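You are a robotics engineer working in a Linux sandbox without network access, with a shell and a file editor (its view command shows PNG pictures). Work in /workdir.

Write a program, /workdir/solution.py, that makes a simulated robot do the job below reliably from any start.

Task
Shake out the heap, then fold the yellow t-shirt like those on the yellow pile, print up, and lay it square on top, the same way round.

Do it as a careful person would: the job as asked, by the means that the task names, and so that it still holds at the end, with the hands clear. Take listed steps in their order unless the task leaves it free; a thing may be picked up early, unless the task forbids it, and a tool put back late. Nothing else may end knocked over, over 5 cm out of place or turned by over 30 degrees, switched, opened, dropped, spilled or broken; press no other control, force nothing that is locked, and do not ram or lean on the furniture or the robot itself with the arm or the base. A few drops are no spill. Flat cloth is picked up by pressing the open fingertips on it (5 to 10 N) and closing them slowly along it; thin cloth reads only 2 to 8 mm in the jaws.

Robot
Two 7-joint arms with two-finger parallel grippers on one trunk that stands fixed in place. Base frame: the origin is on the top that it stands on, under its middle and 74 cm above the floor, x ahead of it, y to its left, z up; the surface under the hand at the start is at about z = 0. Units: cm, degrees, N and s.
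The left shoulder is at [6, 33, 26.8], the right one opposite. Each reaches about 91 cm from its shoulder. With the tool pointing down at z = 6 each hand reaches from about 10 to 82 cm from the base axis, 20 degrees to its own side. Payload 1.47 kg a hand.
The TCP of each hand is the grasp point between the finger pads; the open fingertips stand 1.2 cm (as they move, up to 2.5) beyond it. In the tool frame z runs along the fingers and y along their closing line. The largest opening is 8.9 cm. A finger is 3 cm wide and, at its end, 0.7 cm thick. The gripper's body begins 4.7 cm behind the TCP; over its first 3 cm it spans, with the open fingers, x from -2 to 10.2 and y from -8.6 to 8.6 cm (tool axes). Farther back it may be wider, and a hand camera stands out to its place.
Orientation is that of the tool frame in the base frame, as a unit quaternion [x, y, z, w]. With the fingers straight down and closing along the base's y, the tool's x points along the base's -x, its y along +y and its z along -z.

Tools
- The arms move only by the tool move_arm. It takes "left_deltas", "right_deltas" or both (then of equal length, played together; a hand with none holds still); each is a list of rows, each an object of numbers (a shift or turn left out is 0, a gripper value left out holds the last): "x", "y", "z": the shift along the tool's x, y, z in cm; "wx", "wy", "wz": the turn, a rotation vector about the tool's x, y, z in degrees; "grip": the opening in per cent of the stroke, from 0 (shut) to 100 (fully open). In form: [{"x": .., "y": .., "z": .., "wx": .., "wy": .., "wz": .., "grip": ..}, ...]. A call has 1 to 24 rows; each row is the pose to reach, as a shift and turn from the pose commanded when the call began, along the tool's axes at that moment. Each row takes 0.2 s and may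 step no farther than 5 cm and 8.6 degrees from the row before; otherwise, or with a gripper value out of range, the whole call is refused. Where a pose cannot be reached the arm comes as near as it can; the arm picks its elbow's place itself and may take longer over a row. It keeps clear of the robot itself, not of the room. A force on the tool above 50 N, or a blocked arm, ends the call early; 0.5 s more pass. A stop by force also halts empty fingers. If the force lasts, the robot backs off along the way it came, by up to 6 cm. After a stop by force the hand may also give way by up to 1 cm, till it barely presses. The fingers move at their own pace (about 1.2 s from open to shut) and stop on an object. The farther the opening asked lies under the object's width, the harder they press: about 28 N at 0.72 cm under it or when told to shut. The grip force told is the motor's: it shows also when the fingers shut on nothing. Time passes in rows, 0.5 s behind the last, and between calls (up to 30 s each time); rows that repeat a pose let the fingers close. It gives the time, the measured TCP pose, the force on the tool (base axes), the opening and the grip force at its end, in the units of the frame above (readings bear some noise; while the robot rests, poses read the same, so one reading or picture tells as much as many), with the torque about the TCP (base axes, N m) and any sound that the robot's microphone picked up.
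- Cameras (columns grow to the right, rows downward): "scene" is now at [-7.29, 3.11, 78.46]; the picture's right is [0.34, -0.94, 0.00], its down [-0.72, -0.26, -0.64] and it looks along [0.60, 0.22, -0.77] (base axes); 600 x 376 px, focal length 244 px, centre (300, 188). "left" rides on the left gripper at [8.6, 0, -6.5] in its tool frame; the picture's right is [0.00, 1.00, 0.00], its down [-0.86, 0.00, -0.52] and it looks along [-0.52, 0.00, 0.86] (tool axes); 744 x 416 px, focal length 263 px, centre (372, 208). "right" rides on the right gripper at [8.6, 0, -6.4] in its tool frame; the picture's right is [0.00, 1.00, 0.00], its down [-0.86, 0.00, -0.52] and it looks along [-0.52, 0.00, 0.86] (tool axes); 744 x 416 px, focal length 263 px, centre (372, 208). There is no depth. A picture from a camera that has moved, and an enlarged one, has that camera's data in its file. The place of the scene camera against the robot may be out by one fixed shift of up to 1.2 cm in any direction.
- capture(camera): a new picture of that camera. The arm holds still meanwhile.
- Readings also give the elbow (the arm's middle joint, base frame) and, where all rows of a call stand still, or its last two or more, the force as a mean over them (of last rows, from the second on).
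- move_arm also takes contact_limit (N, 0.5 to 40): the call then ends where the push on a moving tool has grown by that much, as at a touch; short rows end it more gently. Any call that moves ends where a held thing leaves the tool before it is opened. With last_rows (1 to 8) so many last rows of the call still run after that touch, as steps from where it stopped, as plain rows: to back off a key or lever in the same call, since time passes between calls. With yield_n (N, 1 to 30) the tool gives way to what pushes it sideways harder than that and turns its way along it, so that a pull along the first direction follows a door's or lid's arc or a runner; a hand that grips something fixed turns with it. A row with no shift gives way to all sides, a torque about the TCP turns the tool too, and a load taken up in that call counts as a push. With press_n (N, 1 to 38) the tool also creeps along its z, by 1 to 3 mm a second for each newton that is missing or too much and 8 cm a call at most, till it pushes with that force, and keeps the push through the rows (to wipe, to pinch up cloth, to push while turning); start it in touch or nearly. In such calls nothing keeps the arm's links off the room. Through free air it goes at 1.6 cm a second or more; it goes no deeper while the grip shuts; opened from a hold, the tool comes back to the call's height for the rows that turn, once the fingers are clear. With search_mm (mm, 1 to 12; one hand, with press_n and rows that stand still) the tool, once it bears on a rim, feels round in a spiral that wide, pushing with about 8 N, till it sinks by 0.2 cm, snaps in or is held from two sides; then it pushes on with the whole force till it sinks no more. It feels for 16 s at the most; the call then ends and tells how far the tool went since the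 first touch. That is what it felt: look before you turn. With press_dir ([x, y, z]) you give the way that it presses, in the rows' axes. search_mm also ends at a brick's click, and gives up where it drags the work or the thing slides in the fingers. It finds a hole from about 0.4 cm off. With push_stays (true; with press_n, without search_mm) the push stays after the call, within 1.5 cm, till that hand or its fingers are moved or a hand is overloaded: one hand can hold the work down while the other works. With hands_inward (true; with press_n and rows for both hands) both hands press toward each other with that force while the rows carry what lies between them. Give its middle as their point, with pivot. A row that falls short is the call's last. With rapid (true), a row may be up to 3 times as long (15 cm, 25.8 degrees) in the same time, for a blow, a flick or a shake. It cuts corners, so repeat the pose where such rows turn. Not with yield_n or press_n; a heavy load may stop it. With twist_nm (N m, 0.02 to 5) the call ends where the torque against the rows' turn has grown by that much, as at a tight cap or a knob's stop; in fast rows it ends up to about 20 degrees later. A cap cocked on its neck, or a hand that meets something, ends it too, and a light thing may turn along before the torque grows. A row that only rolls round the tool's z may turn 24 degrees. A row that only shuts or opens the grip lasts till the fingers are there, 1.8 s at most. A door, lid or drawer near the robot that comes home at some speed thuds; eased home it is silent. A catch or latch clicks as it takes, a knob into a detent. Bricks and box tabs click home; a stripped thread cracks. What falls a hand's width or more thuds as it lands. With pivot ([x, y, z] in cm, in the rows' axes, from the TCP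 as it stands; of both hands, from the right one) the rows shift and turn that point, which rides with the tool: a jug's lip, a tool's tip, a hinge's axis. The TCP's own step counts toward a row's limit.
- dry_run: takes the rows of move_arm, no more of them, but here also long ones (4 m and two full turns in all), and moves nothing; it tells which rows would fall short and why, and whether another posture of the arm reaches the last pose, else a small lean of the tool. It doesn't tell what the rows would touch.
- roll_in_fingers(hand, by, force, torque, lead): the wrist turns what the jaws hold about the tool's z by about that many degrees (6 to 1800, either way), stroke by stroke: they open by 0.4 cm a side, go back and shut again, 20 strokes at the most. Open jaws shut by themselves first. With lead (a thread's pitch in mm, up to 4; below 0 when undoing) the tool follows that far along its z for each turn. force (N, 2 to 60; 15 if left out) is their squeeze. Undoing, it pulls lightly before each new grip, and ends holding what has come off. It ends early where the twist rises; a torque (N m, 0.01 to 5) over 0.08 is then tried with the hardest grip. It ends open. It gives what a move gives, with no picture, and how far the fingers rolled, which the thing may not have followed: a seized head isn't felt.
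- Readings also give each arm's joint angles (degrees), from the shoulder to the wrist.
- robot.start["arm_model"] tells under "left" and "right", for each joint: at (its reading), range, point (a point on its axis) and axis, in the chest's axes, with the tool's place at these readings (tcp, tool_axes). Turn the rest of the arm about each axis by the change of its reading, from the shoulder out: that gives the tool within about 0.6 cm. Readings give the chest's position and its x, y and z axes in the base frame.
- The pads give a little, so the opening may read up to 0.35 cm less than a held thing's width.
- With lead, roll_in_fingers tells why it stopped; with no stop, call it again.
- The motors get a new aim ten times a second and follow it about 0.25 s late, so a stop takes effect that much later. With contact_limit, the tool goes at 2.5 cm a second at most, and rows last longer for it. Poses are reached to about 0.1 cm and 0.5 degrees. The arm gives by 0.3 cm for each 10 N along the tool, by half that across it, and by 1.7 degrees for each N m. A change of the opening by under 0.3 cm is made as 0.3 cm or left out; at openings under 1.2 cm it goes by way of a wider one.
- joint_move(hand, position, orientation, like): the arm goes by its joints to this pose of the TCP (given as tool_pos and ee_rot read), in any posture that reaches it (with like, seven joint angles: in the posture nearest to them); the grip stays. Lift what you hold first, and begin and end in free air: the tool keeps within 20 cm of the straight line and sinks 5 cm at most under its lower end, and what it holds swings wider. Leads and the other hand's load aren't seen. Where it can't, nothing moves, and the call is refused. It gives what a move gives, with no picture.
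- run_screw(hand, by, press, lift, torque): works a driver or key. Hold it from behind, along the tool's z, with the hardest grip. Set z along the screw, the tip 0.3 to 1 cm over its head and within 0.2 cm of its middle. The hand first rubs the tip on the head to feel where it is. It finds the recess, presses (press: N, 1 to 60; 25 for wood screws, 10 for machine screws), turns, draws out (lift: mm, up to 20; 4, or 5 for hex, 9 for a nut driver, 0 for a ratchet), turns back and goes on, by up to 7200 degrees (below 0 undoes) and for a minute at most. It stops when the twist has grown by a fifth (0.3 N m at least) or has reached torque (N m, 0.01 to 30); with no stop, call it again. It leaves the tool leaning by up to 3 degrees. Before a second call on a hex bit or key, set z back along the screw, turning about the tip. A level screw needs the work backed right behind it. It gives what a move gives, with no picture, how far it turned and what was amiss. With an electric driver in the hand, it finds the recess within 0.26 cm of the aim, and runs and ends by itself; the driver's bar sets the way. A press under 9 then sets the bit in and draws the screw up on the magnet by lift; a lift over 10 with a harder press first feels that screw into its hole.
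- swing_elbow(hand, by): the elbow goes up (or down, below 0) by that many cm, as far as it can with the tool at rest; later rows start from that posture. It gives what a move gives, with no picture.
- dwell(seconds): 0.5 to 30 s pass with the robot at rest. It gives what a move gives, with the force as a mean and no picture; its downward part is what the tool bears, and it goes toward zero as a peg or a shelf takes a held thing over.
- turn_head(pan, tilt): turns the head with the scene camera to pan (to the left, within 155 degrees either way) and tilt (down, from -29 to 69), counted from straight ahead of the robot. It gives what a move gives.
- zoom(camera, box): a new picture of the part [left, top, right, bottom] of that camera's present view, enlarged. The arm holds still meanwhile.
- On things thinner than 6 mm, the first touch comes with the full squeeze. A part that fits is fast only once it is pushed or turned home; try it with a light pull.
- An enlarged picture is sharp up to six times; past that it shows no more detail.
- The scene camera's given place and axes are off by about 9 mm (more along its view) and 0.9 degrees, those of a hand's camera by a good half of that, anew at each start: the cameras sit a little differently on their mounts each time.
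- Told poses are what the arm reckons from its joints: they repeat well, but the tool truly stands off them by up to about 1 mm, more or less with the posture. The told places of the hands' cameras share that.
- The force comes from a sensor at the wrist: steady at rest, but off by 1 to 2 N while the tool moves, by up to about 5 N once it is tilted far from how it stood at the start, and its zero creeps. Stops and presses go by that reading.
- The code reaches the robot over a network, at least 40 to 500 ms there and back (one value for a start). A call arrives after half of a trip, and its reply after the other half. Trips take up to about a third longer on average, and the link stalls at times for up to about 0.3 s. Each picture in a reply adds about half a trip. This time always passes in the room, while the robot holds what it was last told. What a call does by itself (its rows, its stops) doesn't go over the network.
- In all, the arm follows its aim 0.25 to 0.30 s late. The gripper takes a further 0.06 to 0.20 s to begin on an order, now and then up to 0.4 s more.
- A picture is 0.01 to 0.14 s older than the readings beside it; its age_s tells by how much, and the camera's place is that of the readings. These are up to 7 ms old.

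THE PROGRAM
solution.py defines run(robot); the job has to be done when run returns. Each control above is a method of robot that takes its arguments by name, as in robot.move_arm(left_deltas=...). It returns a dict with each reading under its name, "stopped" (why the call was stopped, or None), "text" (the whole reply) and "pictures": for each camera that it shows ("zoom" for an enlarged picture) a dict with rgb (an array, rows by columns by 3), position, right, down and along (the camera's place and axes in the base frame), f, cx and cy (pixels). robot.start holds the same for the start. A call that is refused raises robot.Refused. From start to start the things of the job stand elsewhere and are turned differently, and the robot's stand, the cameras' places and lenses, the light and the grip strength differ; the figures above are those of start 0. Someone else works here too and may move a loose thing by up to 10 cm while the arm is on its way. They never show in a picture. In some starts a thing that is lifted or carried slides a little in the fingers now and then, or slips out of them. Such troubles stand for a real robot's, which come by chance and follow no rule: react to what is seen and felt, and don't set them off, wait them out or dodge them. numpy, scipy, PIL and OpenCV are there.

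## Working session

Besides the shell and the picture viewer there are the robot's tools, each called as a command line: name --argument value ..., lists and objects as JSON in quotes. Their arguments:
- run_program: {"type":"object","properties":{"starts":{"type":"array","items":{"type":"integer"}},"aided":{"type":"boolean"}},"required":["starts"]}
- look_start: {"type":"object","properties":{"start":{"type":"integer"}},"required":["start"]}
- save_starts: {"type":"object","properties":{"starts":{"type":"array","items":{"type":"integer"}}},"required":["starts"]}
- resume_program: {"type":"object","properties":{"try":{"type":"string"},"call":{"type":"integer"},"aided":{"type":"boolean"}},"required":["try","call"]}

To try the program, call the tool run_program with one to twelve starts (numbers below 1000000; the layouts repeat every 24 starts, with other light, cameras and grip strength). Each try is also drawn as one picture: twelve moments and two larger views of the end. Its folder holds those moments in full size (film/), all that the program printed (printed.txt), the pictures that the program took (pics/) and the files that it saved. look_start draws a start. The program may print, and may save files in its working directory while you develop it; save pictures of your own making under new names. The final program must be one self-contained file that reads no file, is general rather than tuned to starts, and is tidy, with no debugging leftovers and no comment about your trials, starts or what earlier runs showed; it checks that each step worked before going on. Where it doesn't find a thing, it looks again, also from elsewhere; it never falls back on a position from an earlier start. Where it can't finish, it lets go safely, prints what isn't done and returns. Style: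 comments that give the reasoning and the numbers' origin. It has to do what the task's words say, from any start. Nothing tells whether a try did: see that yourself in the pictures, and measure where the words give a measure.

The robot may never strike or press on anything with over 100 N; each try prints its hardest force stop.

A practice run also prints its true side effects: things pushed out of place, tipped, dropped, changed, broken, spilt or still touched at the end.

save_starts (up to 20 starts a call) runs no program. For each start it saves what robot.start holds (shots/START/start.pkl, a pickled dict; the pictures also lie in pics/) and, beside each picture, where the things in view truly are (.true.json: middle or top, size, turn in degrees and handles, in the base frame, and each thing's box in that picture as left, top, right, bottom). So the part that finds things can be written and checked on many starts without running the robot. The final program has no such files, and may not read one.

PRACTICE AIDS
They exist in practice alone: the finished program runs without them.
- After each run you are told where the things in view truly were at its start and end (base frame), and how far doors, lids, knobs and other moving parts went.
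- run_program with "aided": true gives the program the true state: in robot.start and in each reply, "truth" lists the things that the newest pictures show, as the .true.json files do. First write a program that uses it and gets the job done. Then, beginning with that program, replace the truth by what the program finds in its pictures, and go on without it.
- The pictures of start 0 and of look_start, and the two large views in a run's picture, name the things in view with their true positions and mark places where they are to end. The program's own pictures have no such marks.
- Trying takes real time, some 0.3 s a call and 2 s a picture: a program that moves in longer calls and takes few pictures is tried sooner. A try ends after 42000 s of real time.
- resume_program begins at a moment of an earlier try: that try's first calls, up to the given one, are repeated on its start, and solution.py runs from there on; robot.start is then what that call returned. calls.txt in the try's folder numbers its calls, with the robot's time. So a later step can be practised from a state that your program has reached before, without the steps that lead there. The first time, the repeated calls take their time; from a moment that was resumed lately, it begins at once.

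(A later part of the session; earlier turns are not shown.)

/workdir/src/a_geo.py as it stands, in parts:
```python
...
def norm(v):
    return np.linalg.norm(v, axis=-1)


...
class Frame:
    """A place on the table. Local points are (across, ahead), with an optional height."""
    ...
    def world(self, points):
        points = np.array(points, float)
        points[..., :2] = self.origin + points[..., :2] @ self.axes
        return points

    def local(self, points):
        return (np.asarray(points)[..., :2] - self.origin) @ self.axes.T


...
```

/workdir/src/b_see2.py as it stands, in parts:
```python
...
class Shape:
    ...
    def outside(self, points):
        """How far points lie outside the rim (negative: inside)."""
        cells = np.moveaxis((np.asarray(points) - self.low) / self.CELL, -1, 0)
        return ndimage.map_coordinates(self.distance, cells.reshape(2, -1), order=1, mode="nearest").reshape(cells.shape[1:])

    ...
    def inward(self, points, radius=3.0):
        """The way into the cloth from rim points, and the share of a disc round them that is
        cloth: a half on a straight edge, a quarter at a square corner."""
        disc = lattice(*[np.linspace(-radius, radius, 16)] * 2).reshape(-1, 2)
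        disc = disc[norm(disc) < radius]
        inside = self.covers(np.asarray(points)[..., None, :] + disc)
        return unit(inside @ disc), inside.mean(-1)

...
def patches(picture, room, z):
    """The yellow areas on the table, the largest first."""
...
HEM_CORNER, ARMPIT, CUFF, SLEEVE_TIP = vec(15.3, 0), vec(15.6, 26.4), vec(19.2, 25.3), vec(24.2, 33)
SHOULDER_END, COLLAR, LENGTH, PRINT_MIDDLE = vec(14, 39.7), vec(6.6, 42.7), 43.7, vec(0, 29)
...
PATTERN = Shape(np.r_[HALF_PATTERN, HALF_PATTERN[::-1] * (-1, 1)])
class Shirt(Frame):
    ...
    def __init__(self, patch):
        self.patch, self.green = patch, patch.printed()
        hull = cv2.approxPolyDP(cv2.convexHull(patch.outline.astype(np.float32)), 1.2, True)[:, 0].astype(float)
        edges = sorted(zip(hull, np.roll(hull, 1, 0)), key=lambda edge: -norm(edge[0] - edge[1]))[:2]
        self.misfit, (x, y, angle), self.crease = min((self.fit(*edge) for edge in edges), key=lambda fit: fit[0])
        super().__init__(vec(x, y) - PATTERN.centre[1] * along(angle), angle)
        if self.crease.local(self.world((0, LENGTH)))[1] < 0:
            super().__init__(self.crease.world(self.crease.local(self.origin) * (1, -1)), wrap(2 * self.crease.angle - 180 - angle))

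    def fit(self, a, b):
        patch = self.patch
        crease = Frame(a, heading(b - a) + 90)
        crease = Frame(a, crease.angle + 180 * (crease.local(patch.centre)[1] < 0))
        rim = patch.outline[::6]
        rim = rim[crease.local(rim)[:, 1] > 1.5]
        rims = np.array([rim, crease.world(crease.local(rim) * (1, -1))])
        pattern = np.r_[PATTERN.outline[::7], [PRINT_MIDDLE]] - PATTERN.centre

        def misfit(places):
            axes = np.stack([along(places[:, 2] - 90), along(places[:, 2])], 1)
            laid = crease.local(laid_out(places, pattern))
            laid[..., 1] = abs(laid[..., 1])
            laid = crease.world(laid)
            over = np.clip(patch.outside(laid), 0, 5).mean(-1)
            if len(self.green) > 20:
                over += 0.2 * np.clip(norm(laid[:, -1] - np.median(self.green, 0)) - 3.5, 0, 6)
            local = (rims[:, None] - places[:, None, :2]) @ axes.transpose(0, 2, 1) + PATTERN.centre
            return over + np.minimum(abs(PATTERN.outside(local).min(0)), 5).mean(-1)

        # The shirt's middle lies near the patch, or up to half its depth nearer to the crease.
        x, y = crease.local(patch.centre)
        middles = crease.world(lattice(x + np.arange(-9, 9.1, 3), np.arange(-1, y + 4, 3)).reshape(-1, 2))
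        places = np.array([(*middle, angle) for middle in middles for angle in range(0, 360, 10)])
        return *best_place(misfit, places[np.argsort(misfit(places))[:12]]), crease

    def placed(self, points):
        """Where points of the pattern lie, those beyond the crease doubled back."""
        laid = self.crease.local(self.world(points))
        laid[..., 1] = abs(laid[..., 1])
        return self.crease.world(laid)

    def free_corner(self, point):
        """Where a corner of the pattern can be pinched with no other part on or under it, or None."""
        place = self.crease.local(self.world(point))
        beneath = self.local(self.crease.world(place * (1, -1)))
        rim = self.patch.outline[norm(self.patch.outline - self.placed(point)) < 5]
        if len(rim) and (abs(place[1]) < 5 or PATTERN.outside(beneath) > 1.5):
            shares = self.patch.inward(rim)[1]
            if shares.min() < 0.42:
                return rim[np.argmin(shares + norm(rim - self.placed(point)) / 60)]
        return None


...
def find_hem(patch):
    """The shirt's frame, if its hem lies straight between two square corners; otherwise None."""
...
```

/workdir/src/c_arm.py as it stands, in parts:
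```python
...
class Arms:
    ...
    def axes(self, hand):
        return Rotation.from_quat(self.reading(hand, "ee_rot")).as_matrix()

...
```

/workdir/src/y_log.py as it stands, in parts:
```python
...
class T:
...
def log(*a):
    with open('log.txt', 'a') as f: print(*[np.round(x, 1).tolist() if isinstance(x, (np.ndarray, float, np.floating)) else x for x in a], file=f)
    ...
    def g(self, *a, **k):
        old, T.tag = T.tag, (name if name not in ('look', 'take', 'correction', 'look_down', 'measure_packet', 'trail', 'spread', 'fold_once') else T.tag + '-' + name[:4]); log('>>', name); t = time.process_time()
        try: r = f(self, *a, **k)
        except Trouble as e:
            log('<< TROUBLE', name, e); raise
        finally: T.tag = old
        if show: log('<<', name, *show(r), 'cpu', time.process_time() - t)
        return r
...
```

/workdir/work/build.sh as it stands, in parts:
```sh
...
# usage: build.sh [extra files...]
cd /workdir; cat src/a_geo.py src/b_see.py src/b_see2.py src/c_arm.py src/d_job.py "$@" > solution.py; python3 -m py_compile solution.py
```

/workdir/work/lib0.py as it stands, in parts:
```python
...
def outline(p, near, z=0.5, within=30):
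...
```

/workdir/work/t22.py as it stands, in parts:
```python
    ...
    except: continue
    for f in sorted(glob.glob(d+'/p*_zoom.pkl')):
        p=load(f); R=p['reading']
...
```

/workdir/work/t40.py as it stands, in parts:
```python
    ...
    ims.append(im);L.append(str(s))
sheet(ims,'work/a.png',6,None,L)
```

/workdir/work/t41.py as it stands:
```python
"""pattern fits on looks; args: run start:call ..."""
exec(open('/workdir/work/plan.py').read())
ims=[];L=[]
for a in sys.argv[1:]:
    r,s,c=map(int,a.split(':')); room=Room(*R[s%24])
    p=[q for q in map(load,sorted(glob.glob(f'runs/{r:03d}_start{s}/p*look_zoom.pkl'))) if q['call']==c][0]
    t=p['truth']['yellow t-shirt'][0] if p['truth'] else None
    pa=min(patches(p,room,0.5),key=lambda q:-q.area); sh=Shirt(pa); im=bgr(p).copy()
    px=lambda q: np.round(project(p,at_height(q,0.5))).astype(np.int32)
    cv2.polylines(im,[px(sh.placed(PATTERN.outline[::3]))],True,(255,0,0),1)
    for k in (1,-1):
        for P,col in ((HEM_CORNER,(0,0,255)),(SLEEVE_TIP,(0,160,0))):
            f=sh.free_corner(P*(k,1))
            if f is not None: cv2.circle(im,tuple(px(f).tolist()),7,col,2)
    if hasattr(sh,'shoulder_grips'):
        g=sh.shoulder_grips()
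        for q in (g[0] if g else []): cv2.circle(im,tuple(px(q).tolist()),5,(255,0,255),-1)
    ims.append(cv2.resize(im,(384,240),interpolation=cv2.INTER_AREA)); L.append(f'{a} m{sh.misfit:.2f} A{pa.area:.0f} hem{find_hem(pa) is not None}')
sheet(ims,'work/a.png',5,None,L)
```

View /workdir/work/a.png

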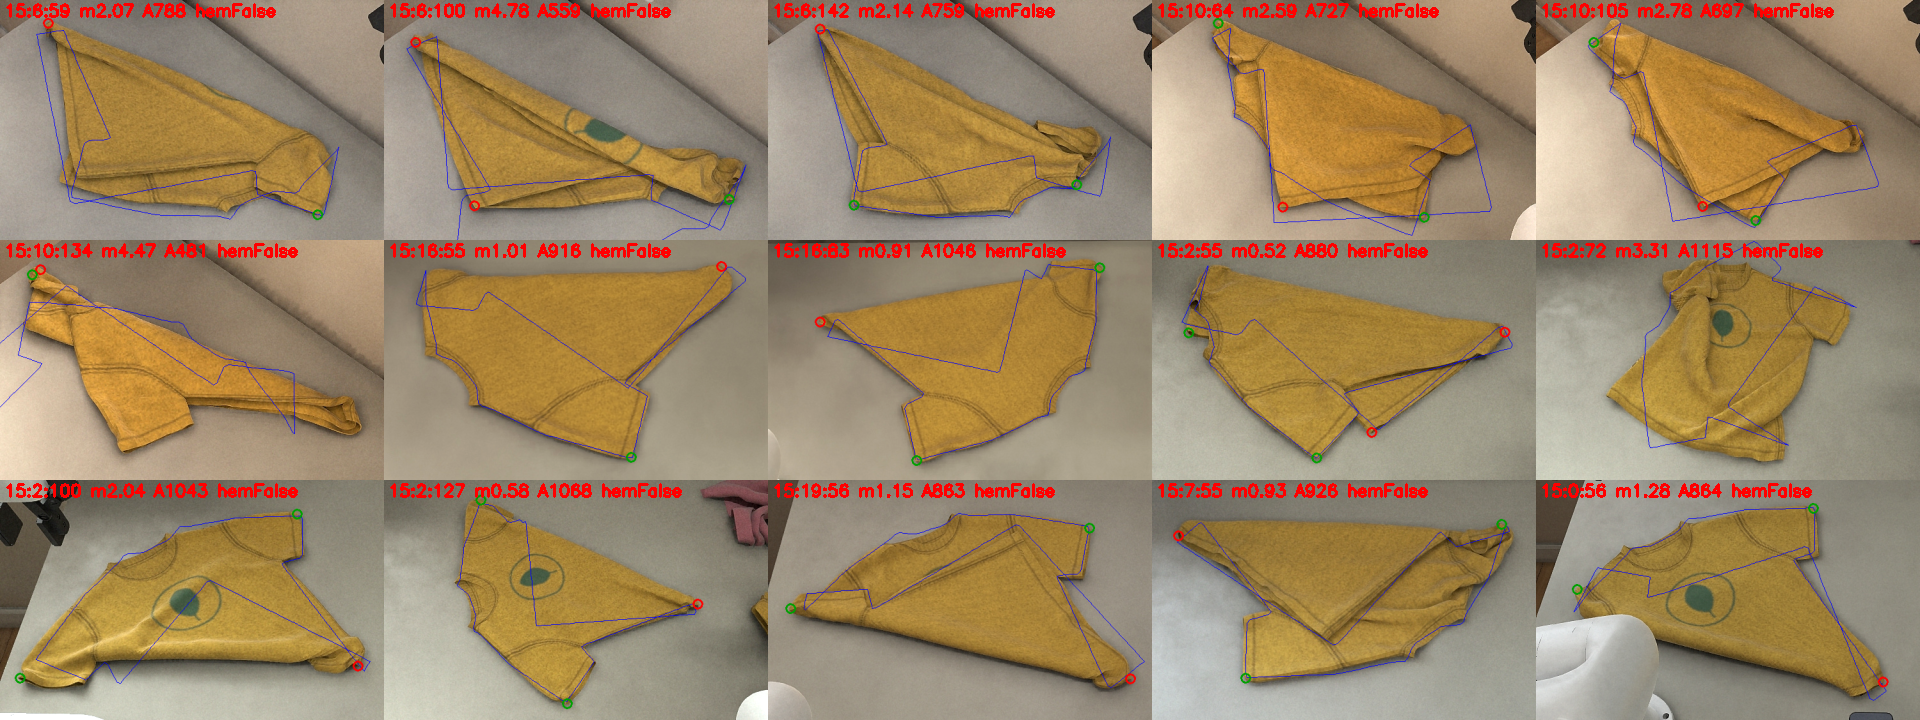

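```bash
cd /workdir && sed -n '165,178p' runs/015_start16/log.txt | cut -c1-330; python3 - <<'E'
s=open('src/b_see2.py').read()
s=s.replace("""        self.misfit, (x, y, angle), self.crease = min((self.fit(*edge) for edge in edges), key=lambda fit: fit[0])
""","""        fits = [self.fit(*edge, lost) for edge in edges for lost in (0, 3)] + [self.fit(*edges[0], 6)]
        self.misfit, (x, y, angle), self.crease = min(fits, key=lambda fit: fit[0])
""")
s=s.replace("""    def fit(self, a, b):
        patch = self.patch
""","""    def fit(self, a, b, lost):
        \"\"\"lost is the width of cloth, on each side of the crease, that is rolled up in it.\"\"\"
        patch = self.patch
""")
s=s.replace("""        rim = patch.outline[::6]
        rim = rim[crease.local(rim)[:, 1] > 1.5]
""","""        rim = patch.outline[::6]
        rim = rim[crease.local(rim)[:, 1] > 1.5]
        crease = Frame(crease.world((0, -lost)), crease.angle)
""")
s=s.replace("""            laid[..., 1] = abs(laid[..., 1])
            laid = crease.world(laid)
            over = np.clip(patch.outside(laid), 0, 5).mean(-1)
""","""            laid[..., 1] = np.maximum(abs(laid[..., 1]), lost)
            laid = crease.world(laid)
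            over = np.clip(patch.outside(laid), 0, 5).mean(-1) + lost / 10
""")
s=s.replace('''    def free_corner(self, point):
        """Where a corner of the pattern can be pinched with no other part on or under it, or None."""
        place = self.crease.local(self.world(point))
        beneath = self.local(self.crease.world(place * (1, -1)))
        rim = self.patch.outline[norm(self.patch.outline - self.placed(point)) < 5]
        if len(rim) and (abs(place[1]) < 5 or PATTERN.outside(beneath) > 1.5):
''','''    def lies_free(self, point):
        """Whether no other part lies on or under a point of the pattern."""
        mirrored = self.crease.world(self.crease.local(self.world(point)) * (1, -1))
        return PATTERN.outside(self.local(mirrored)) > 2.5

    def top_grips(self):
        """A point of the rim on each side of the collar, as far out on the sleeve as lies free,
        and how far they are apart on the open shirt; None if a side has no such point."""
        rim, grips, span = self.patch.outline, [], 0.0
        corners = self.patch.inward(rim)[1]
        for k in (1, -1):
            edge = np.linspace(SLEEVE_TIP, SHOULDER_END, 4) * (k, 1)
            depths = self.crease.local(self.world(np.r_[edge, [CUFF * (k, 1)]]))[:, 1]
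            if depths.min() < 4 and depths.max() > -4:
                # The crease runs out through this sleeve, so the shirt ends there in a point.
                way = self.crease.axes[0] * np.sign((self.placed(edge[1]) - self.patch.centre) @ self.crease.axes[0])
                grip = rim[np.argmax(rim @ way - 12 * corners - norm(rim - self.placed(edge[0])) / 3)]
                point = edge[np.argmin(norm(self.placed(edge) - grip))]
            else:
                point = next((p for p in edge if self.lies_free(p)), None)
                if point is None:
                    return None
                grip = rim[np.argmin(norm(rim - self.placed(point)) + 20 * corners * (point is edge[0] or abs(point[0]) > 23))]
            if norm(grip - self.placed(point)) > 8:
                return None
            grips.append(grip)
            span += abs(point[0])
        return grips, span

    def free_corner(self, point):
        """Where a corner of the pattern can be pinched with no other part on or under it, or None."""
        place = self.crease.local(self.world(point))
        rim = self.patch.outline[norm(self.patch.outline - self.placed(point)) < 5]
        if len(rim) and (abs(place[1]) < 5 or self.lies_free(point)):
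''').replace("(point is edge[0] or abs(point[0]) > 23)","(abs(point[0]) == SLEEVE_TIP[0])")
open('src/b_see2.py','w').write(s)
s=open('work/t41.py').read()
s=s.replace("shoulder_grips","top_grips").replace("hem{find_hem(pa) is not None}","h{int(find_hem(pa) is not None)} s{g[1] if g else 0:.0f}").replace("p*look_zoom.pkl","p*_zoom.pkl").replace("(384,240)","(320,200)").replace("'work/a.png',5","'work/a.png',6")
open('work/t41.py','w').write(s)
E
cat > work/t42.py <<'E'
import glob,re,sys
out=[]
for r in sys.argv[1:]:
  for d in sorted(glob.glob(f'/workdir/runs/0{r}_start*')):
    last=None
    for l in open(d+'/log.txt'):
        m=re.match(r'>> (\w+)',l)
        if m and m.group(1) in('shake_out','by_hem','by_sleeves','by_diagonal','fold_side'): kind=m.group(1)
        if m and m.group(1)=='spread': last=kind
        m=re.match(r'\[(\d+)\] pic \d+ zoom',l)
        if m and last:
            if last in('shake_out','by_diagonal'): out.append(f"{r}:{d.split('start')[1]}:{m.group(1)}")
            last=None
print(*out)
E
time python3 work/t41.py $(python3 work/t42.py 15 14) 15:2:72 15:19:101 15:19:117 15:16:100
```

```text
[101 t=232.4 r=4964] move {'rapid': True} L 8 [12.6, 15.2, 12.2, -106.3, 5.3, 19.2] w 4.0 F [0.1, -0.2, -0.4] el 7 c 4.4 j [57, -37, 24, 164, 4, 67, -34] R 8 [20.7, -12.7, 12.0, 149.5, 8.1, -5.1] w 4.0 F [-0.2, 0.1, 0.1] el 1 c 3.3 j [58, -37, 4, 168, -10, 49, -82] 
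[102] pic 29 left TRUE [[12.0, 16.2, 0.2], [20.0, -12.7, 1.0], [48.8, -16.7, 0.7], [37.0, 29.6, 0.4]] [34.6, 4.3, 0.6] 0.71 2.2
   realign [12.7, 15.2] [0.8, 0.2] 1.0
[103] pic 30 right TRUE [[12.0, 16.2, 0.2], [20.0, -12.7, 1.0], [48.8, -16.7, 0.7], [37.0, 29.6, 0.4]] [34.6, 4.3, 0.6] 0.71 2.2
   realign [21.0, -12.7] [0.5, -0.2] 1.0
[104 t=235.2 r=4983] move  L 4 [13.5, 15.4, 3.3, -105.8, 5.4, 19.0] w 2.6 F [0.0, 0.2, -0.1] el 4 c 2.4 j [51, -18, 29, 170, -2, 43, -28] R 4 [21.5, -13.0, 3.3, 149.3, 8.4, -5.3] w 2.7 F [-0.4, 0.0, 0.3] el 0 c 2.0 j [50, -15, 7, 172, -20, 24, -74] 
[105 t=236.8 r=5023] move {'press_n': 7} L 3 [13.8, 15.4, 2.9, -105.7, 5.8, 18.5] w 2.7 F [2.0, 0.5, 10.3] el 4 c 2.5 j [50, -17, 29, 171, -3, 41, -27] R 3 [21.8, -12.8, 2.9, 149.1, 8.7, -4.7] w 2.7 F [-0.5, 0.5, 6.9] el 0 c 1.9 j [48, -14, 7, 172, -22, 22, -73] 
[106 t=244.4 r=5251] move {'press_n': 7} L 6 [13.7, 15.3, 3.0, -105.5, 5.8, 18.9] w 0.5 F [1.7, -0.5, 7.5] el 3 c 2.5 j [50, -16, 29, 170, -3, 42, -26] R 6 [21.8, -12.8, 2.9, 149.3, 8.4, -4.3] w 0.3 F [-0.3, 2.3, 7.2] el 0 c 1.9 j [48, -14, 7, 172, -21, 22, -74] 
>> spread
[107 t=246.0 r=5304] move {'rapid': True} L 8 [19.1, 14.4, 23.4, -120.4, 9.3, 16.4] w 0.0 F [0.2, 0.0, -0.1] el 5 c 5.8 j [54, -42, 13, 150, -7, 82, -56] R 8 [20.0, -13.2, 23.4, 134.5, 6.9, -7.6] w 0.2 F [-0.4, 0.4, -0.3] el 3 c 7.9 j [55, -46, 7, 153, -5, 76, -73] STOPPED stopped in row 3 (left hand): the held thing left the to
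<< TROUBLE spread a move was stopped: stopped in row 3 (left hand): the held thing left the tool; the commanded pose is now the measured one
<< TROUBLE by_hem a move was stopped: stopped in row 3 (left hand): the held thing left the tool; the commanded pose is now the measured one
>> recover
[108 t=248.5 r=5380] move {'rapid': True} L 7 [29.0, 33.1, 32.0, 0.2, 0.3, -0.1] w 0.0 F [0.0, 0.0, -0.1] el 2 c 7.8 j [6, -50, -4, 141, -3, 89, 4] Traceback (most recent call last):
  File "/workdir/work/t41.py", line 8, in <module>
    pa=min(patches(p,room,0.5),key=lambda q:-q.area); sh=Shirt(pa); im=bgr(p).copy()
ValueError: min() iterable argument is empty

real	0m11.507s
user	0m11.235s
sys	0m0.276s
```

View /workdir/work/a.png

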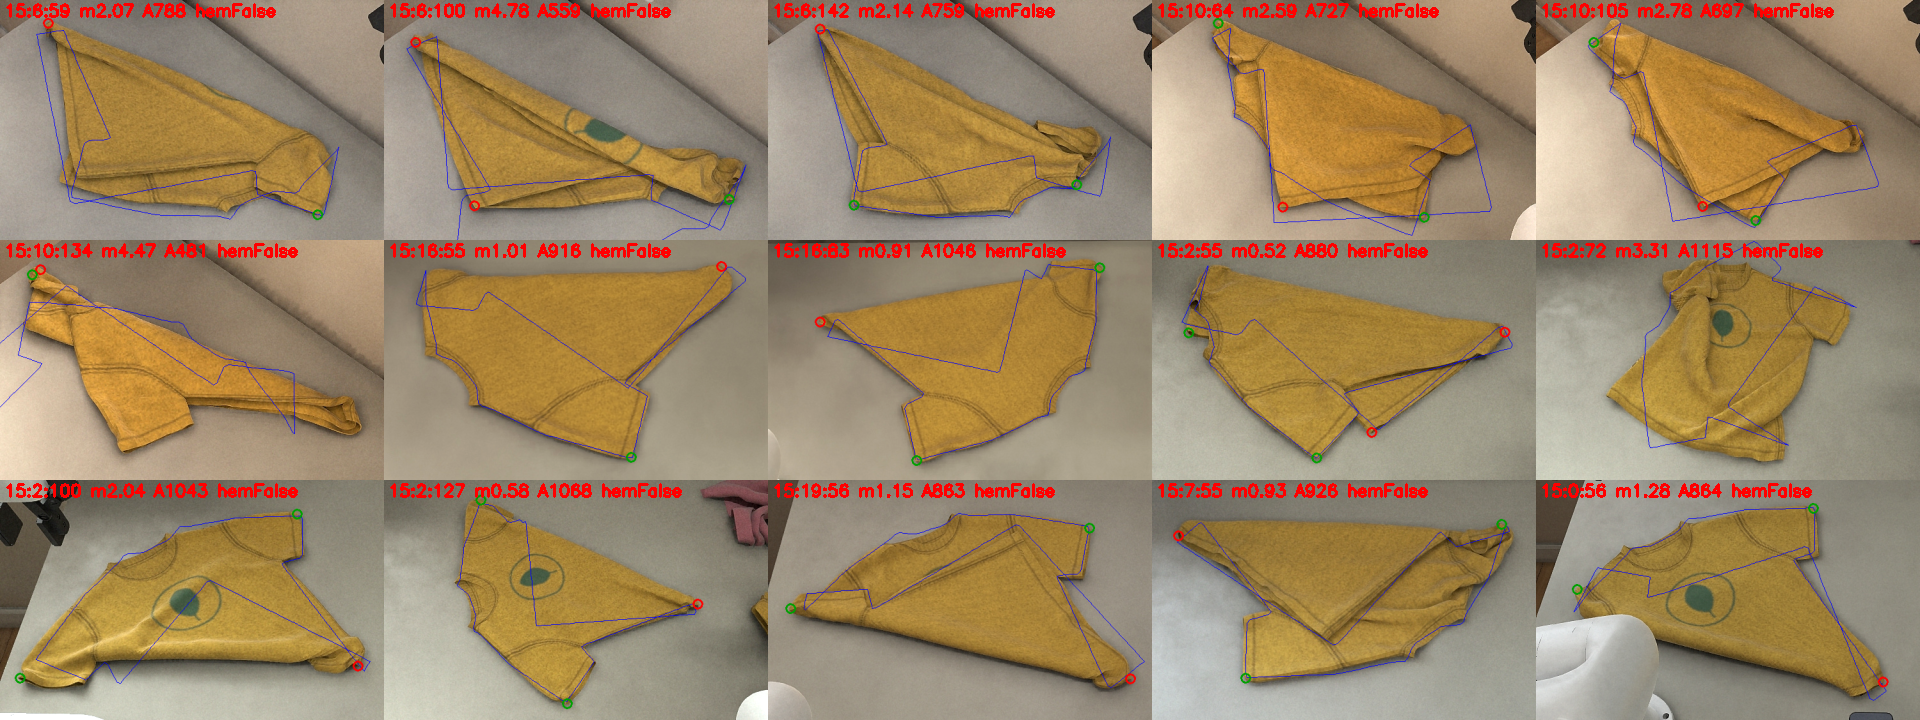

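```bash
cd /workdir && python3 - <<'E'
s=open('work/t41.py').read()
s=s.replace("    pa=min(patches(p,room,0.5),key=lambda q:-q.area);","    ps=patches(p,room,0.5)\n    if not ps: print('none',a); continue\n    pa=ps[0];")
open('work/t41.py','w').write(s)
E
time python3 work/t41.py $(python3 work/t42.py 15 14) 15:2:72 15:19:101 15:19:117 15:16:100
```

```text
none 14:18:107
none 14:22:109
real	0m15.217s
user	0m14.971s
sys	0m0.374s
```

View /workdir/work/a.png

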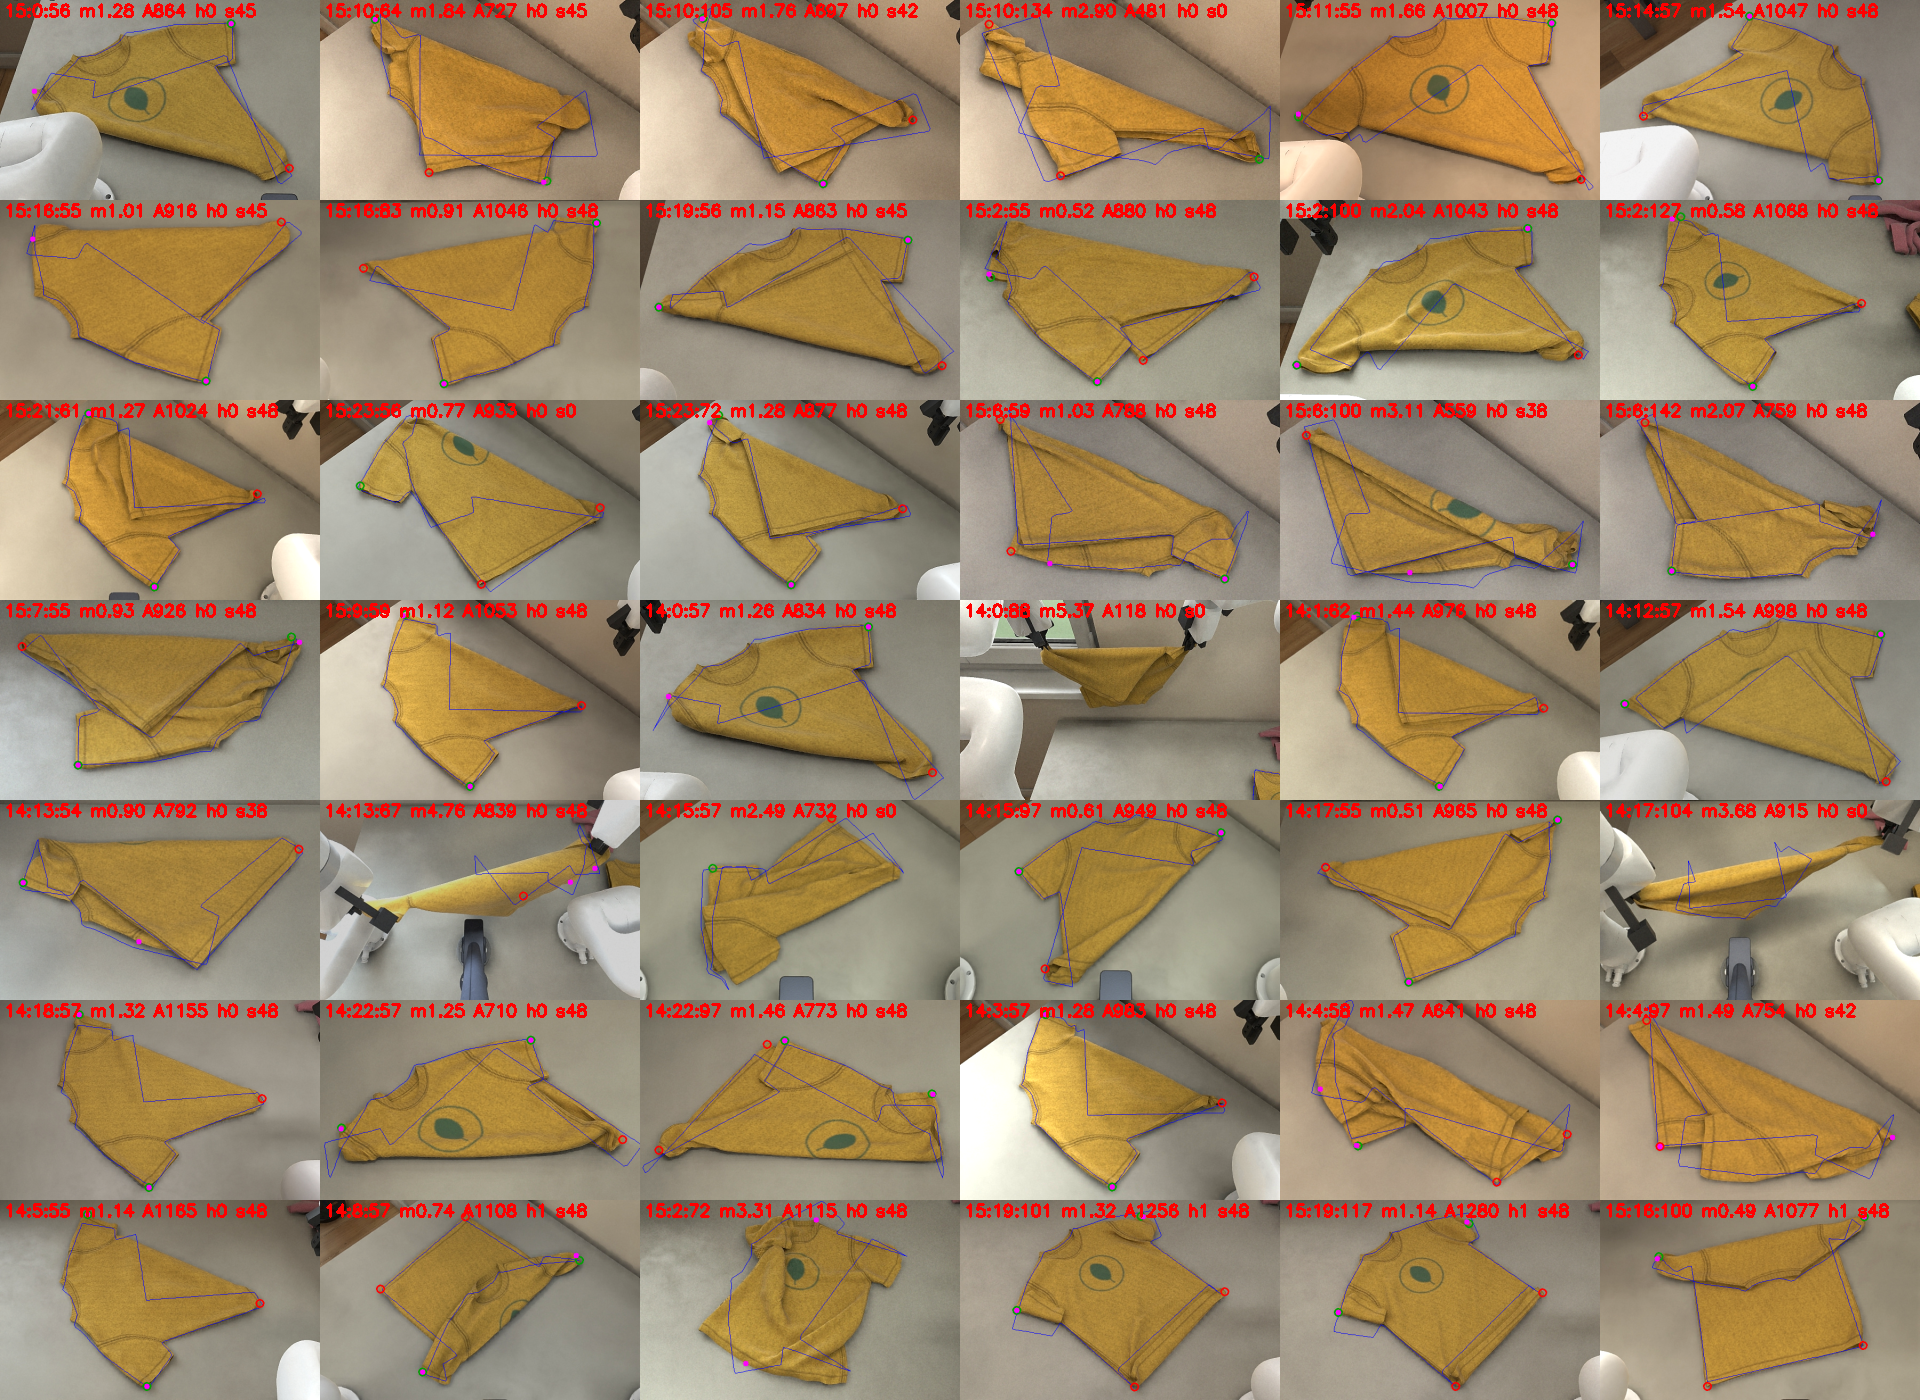

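```bash
cd /workdir; wc -l src/*.py; cat work/build.sh
```

```text
   286 src/a_geo.py
    65 src/b_see.py
   323 src/b_see2.py
   347 src/c_arm.py
   604 src/d_job.py
    73 src/y_log.py
    93 src/z10.py
    64 src/z11.py
    79 src/z14.py
    72 src/z15.py
  2006 total
#!/bin/bash
# usage: build.sh [extra files...]
cd /workdir; cat src/a_geo.py src/b_see.py src/b_see2.py src/c_arm.py src/d_job.py "$@" > solution.py; python3 -m py_compile solution.py
```

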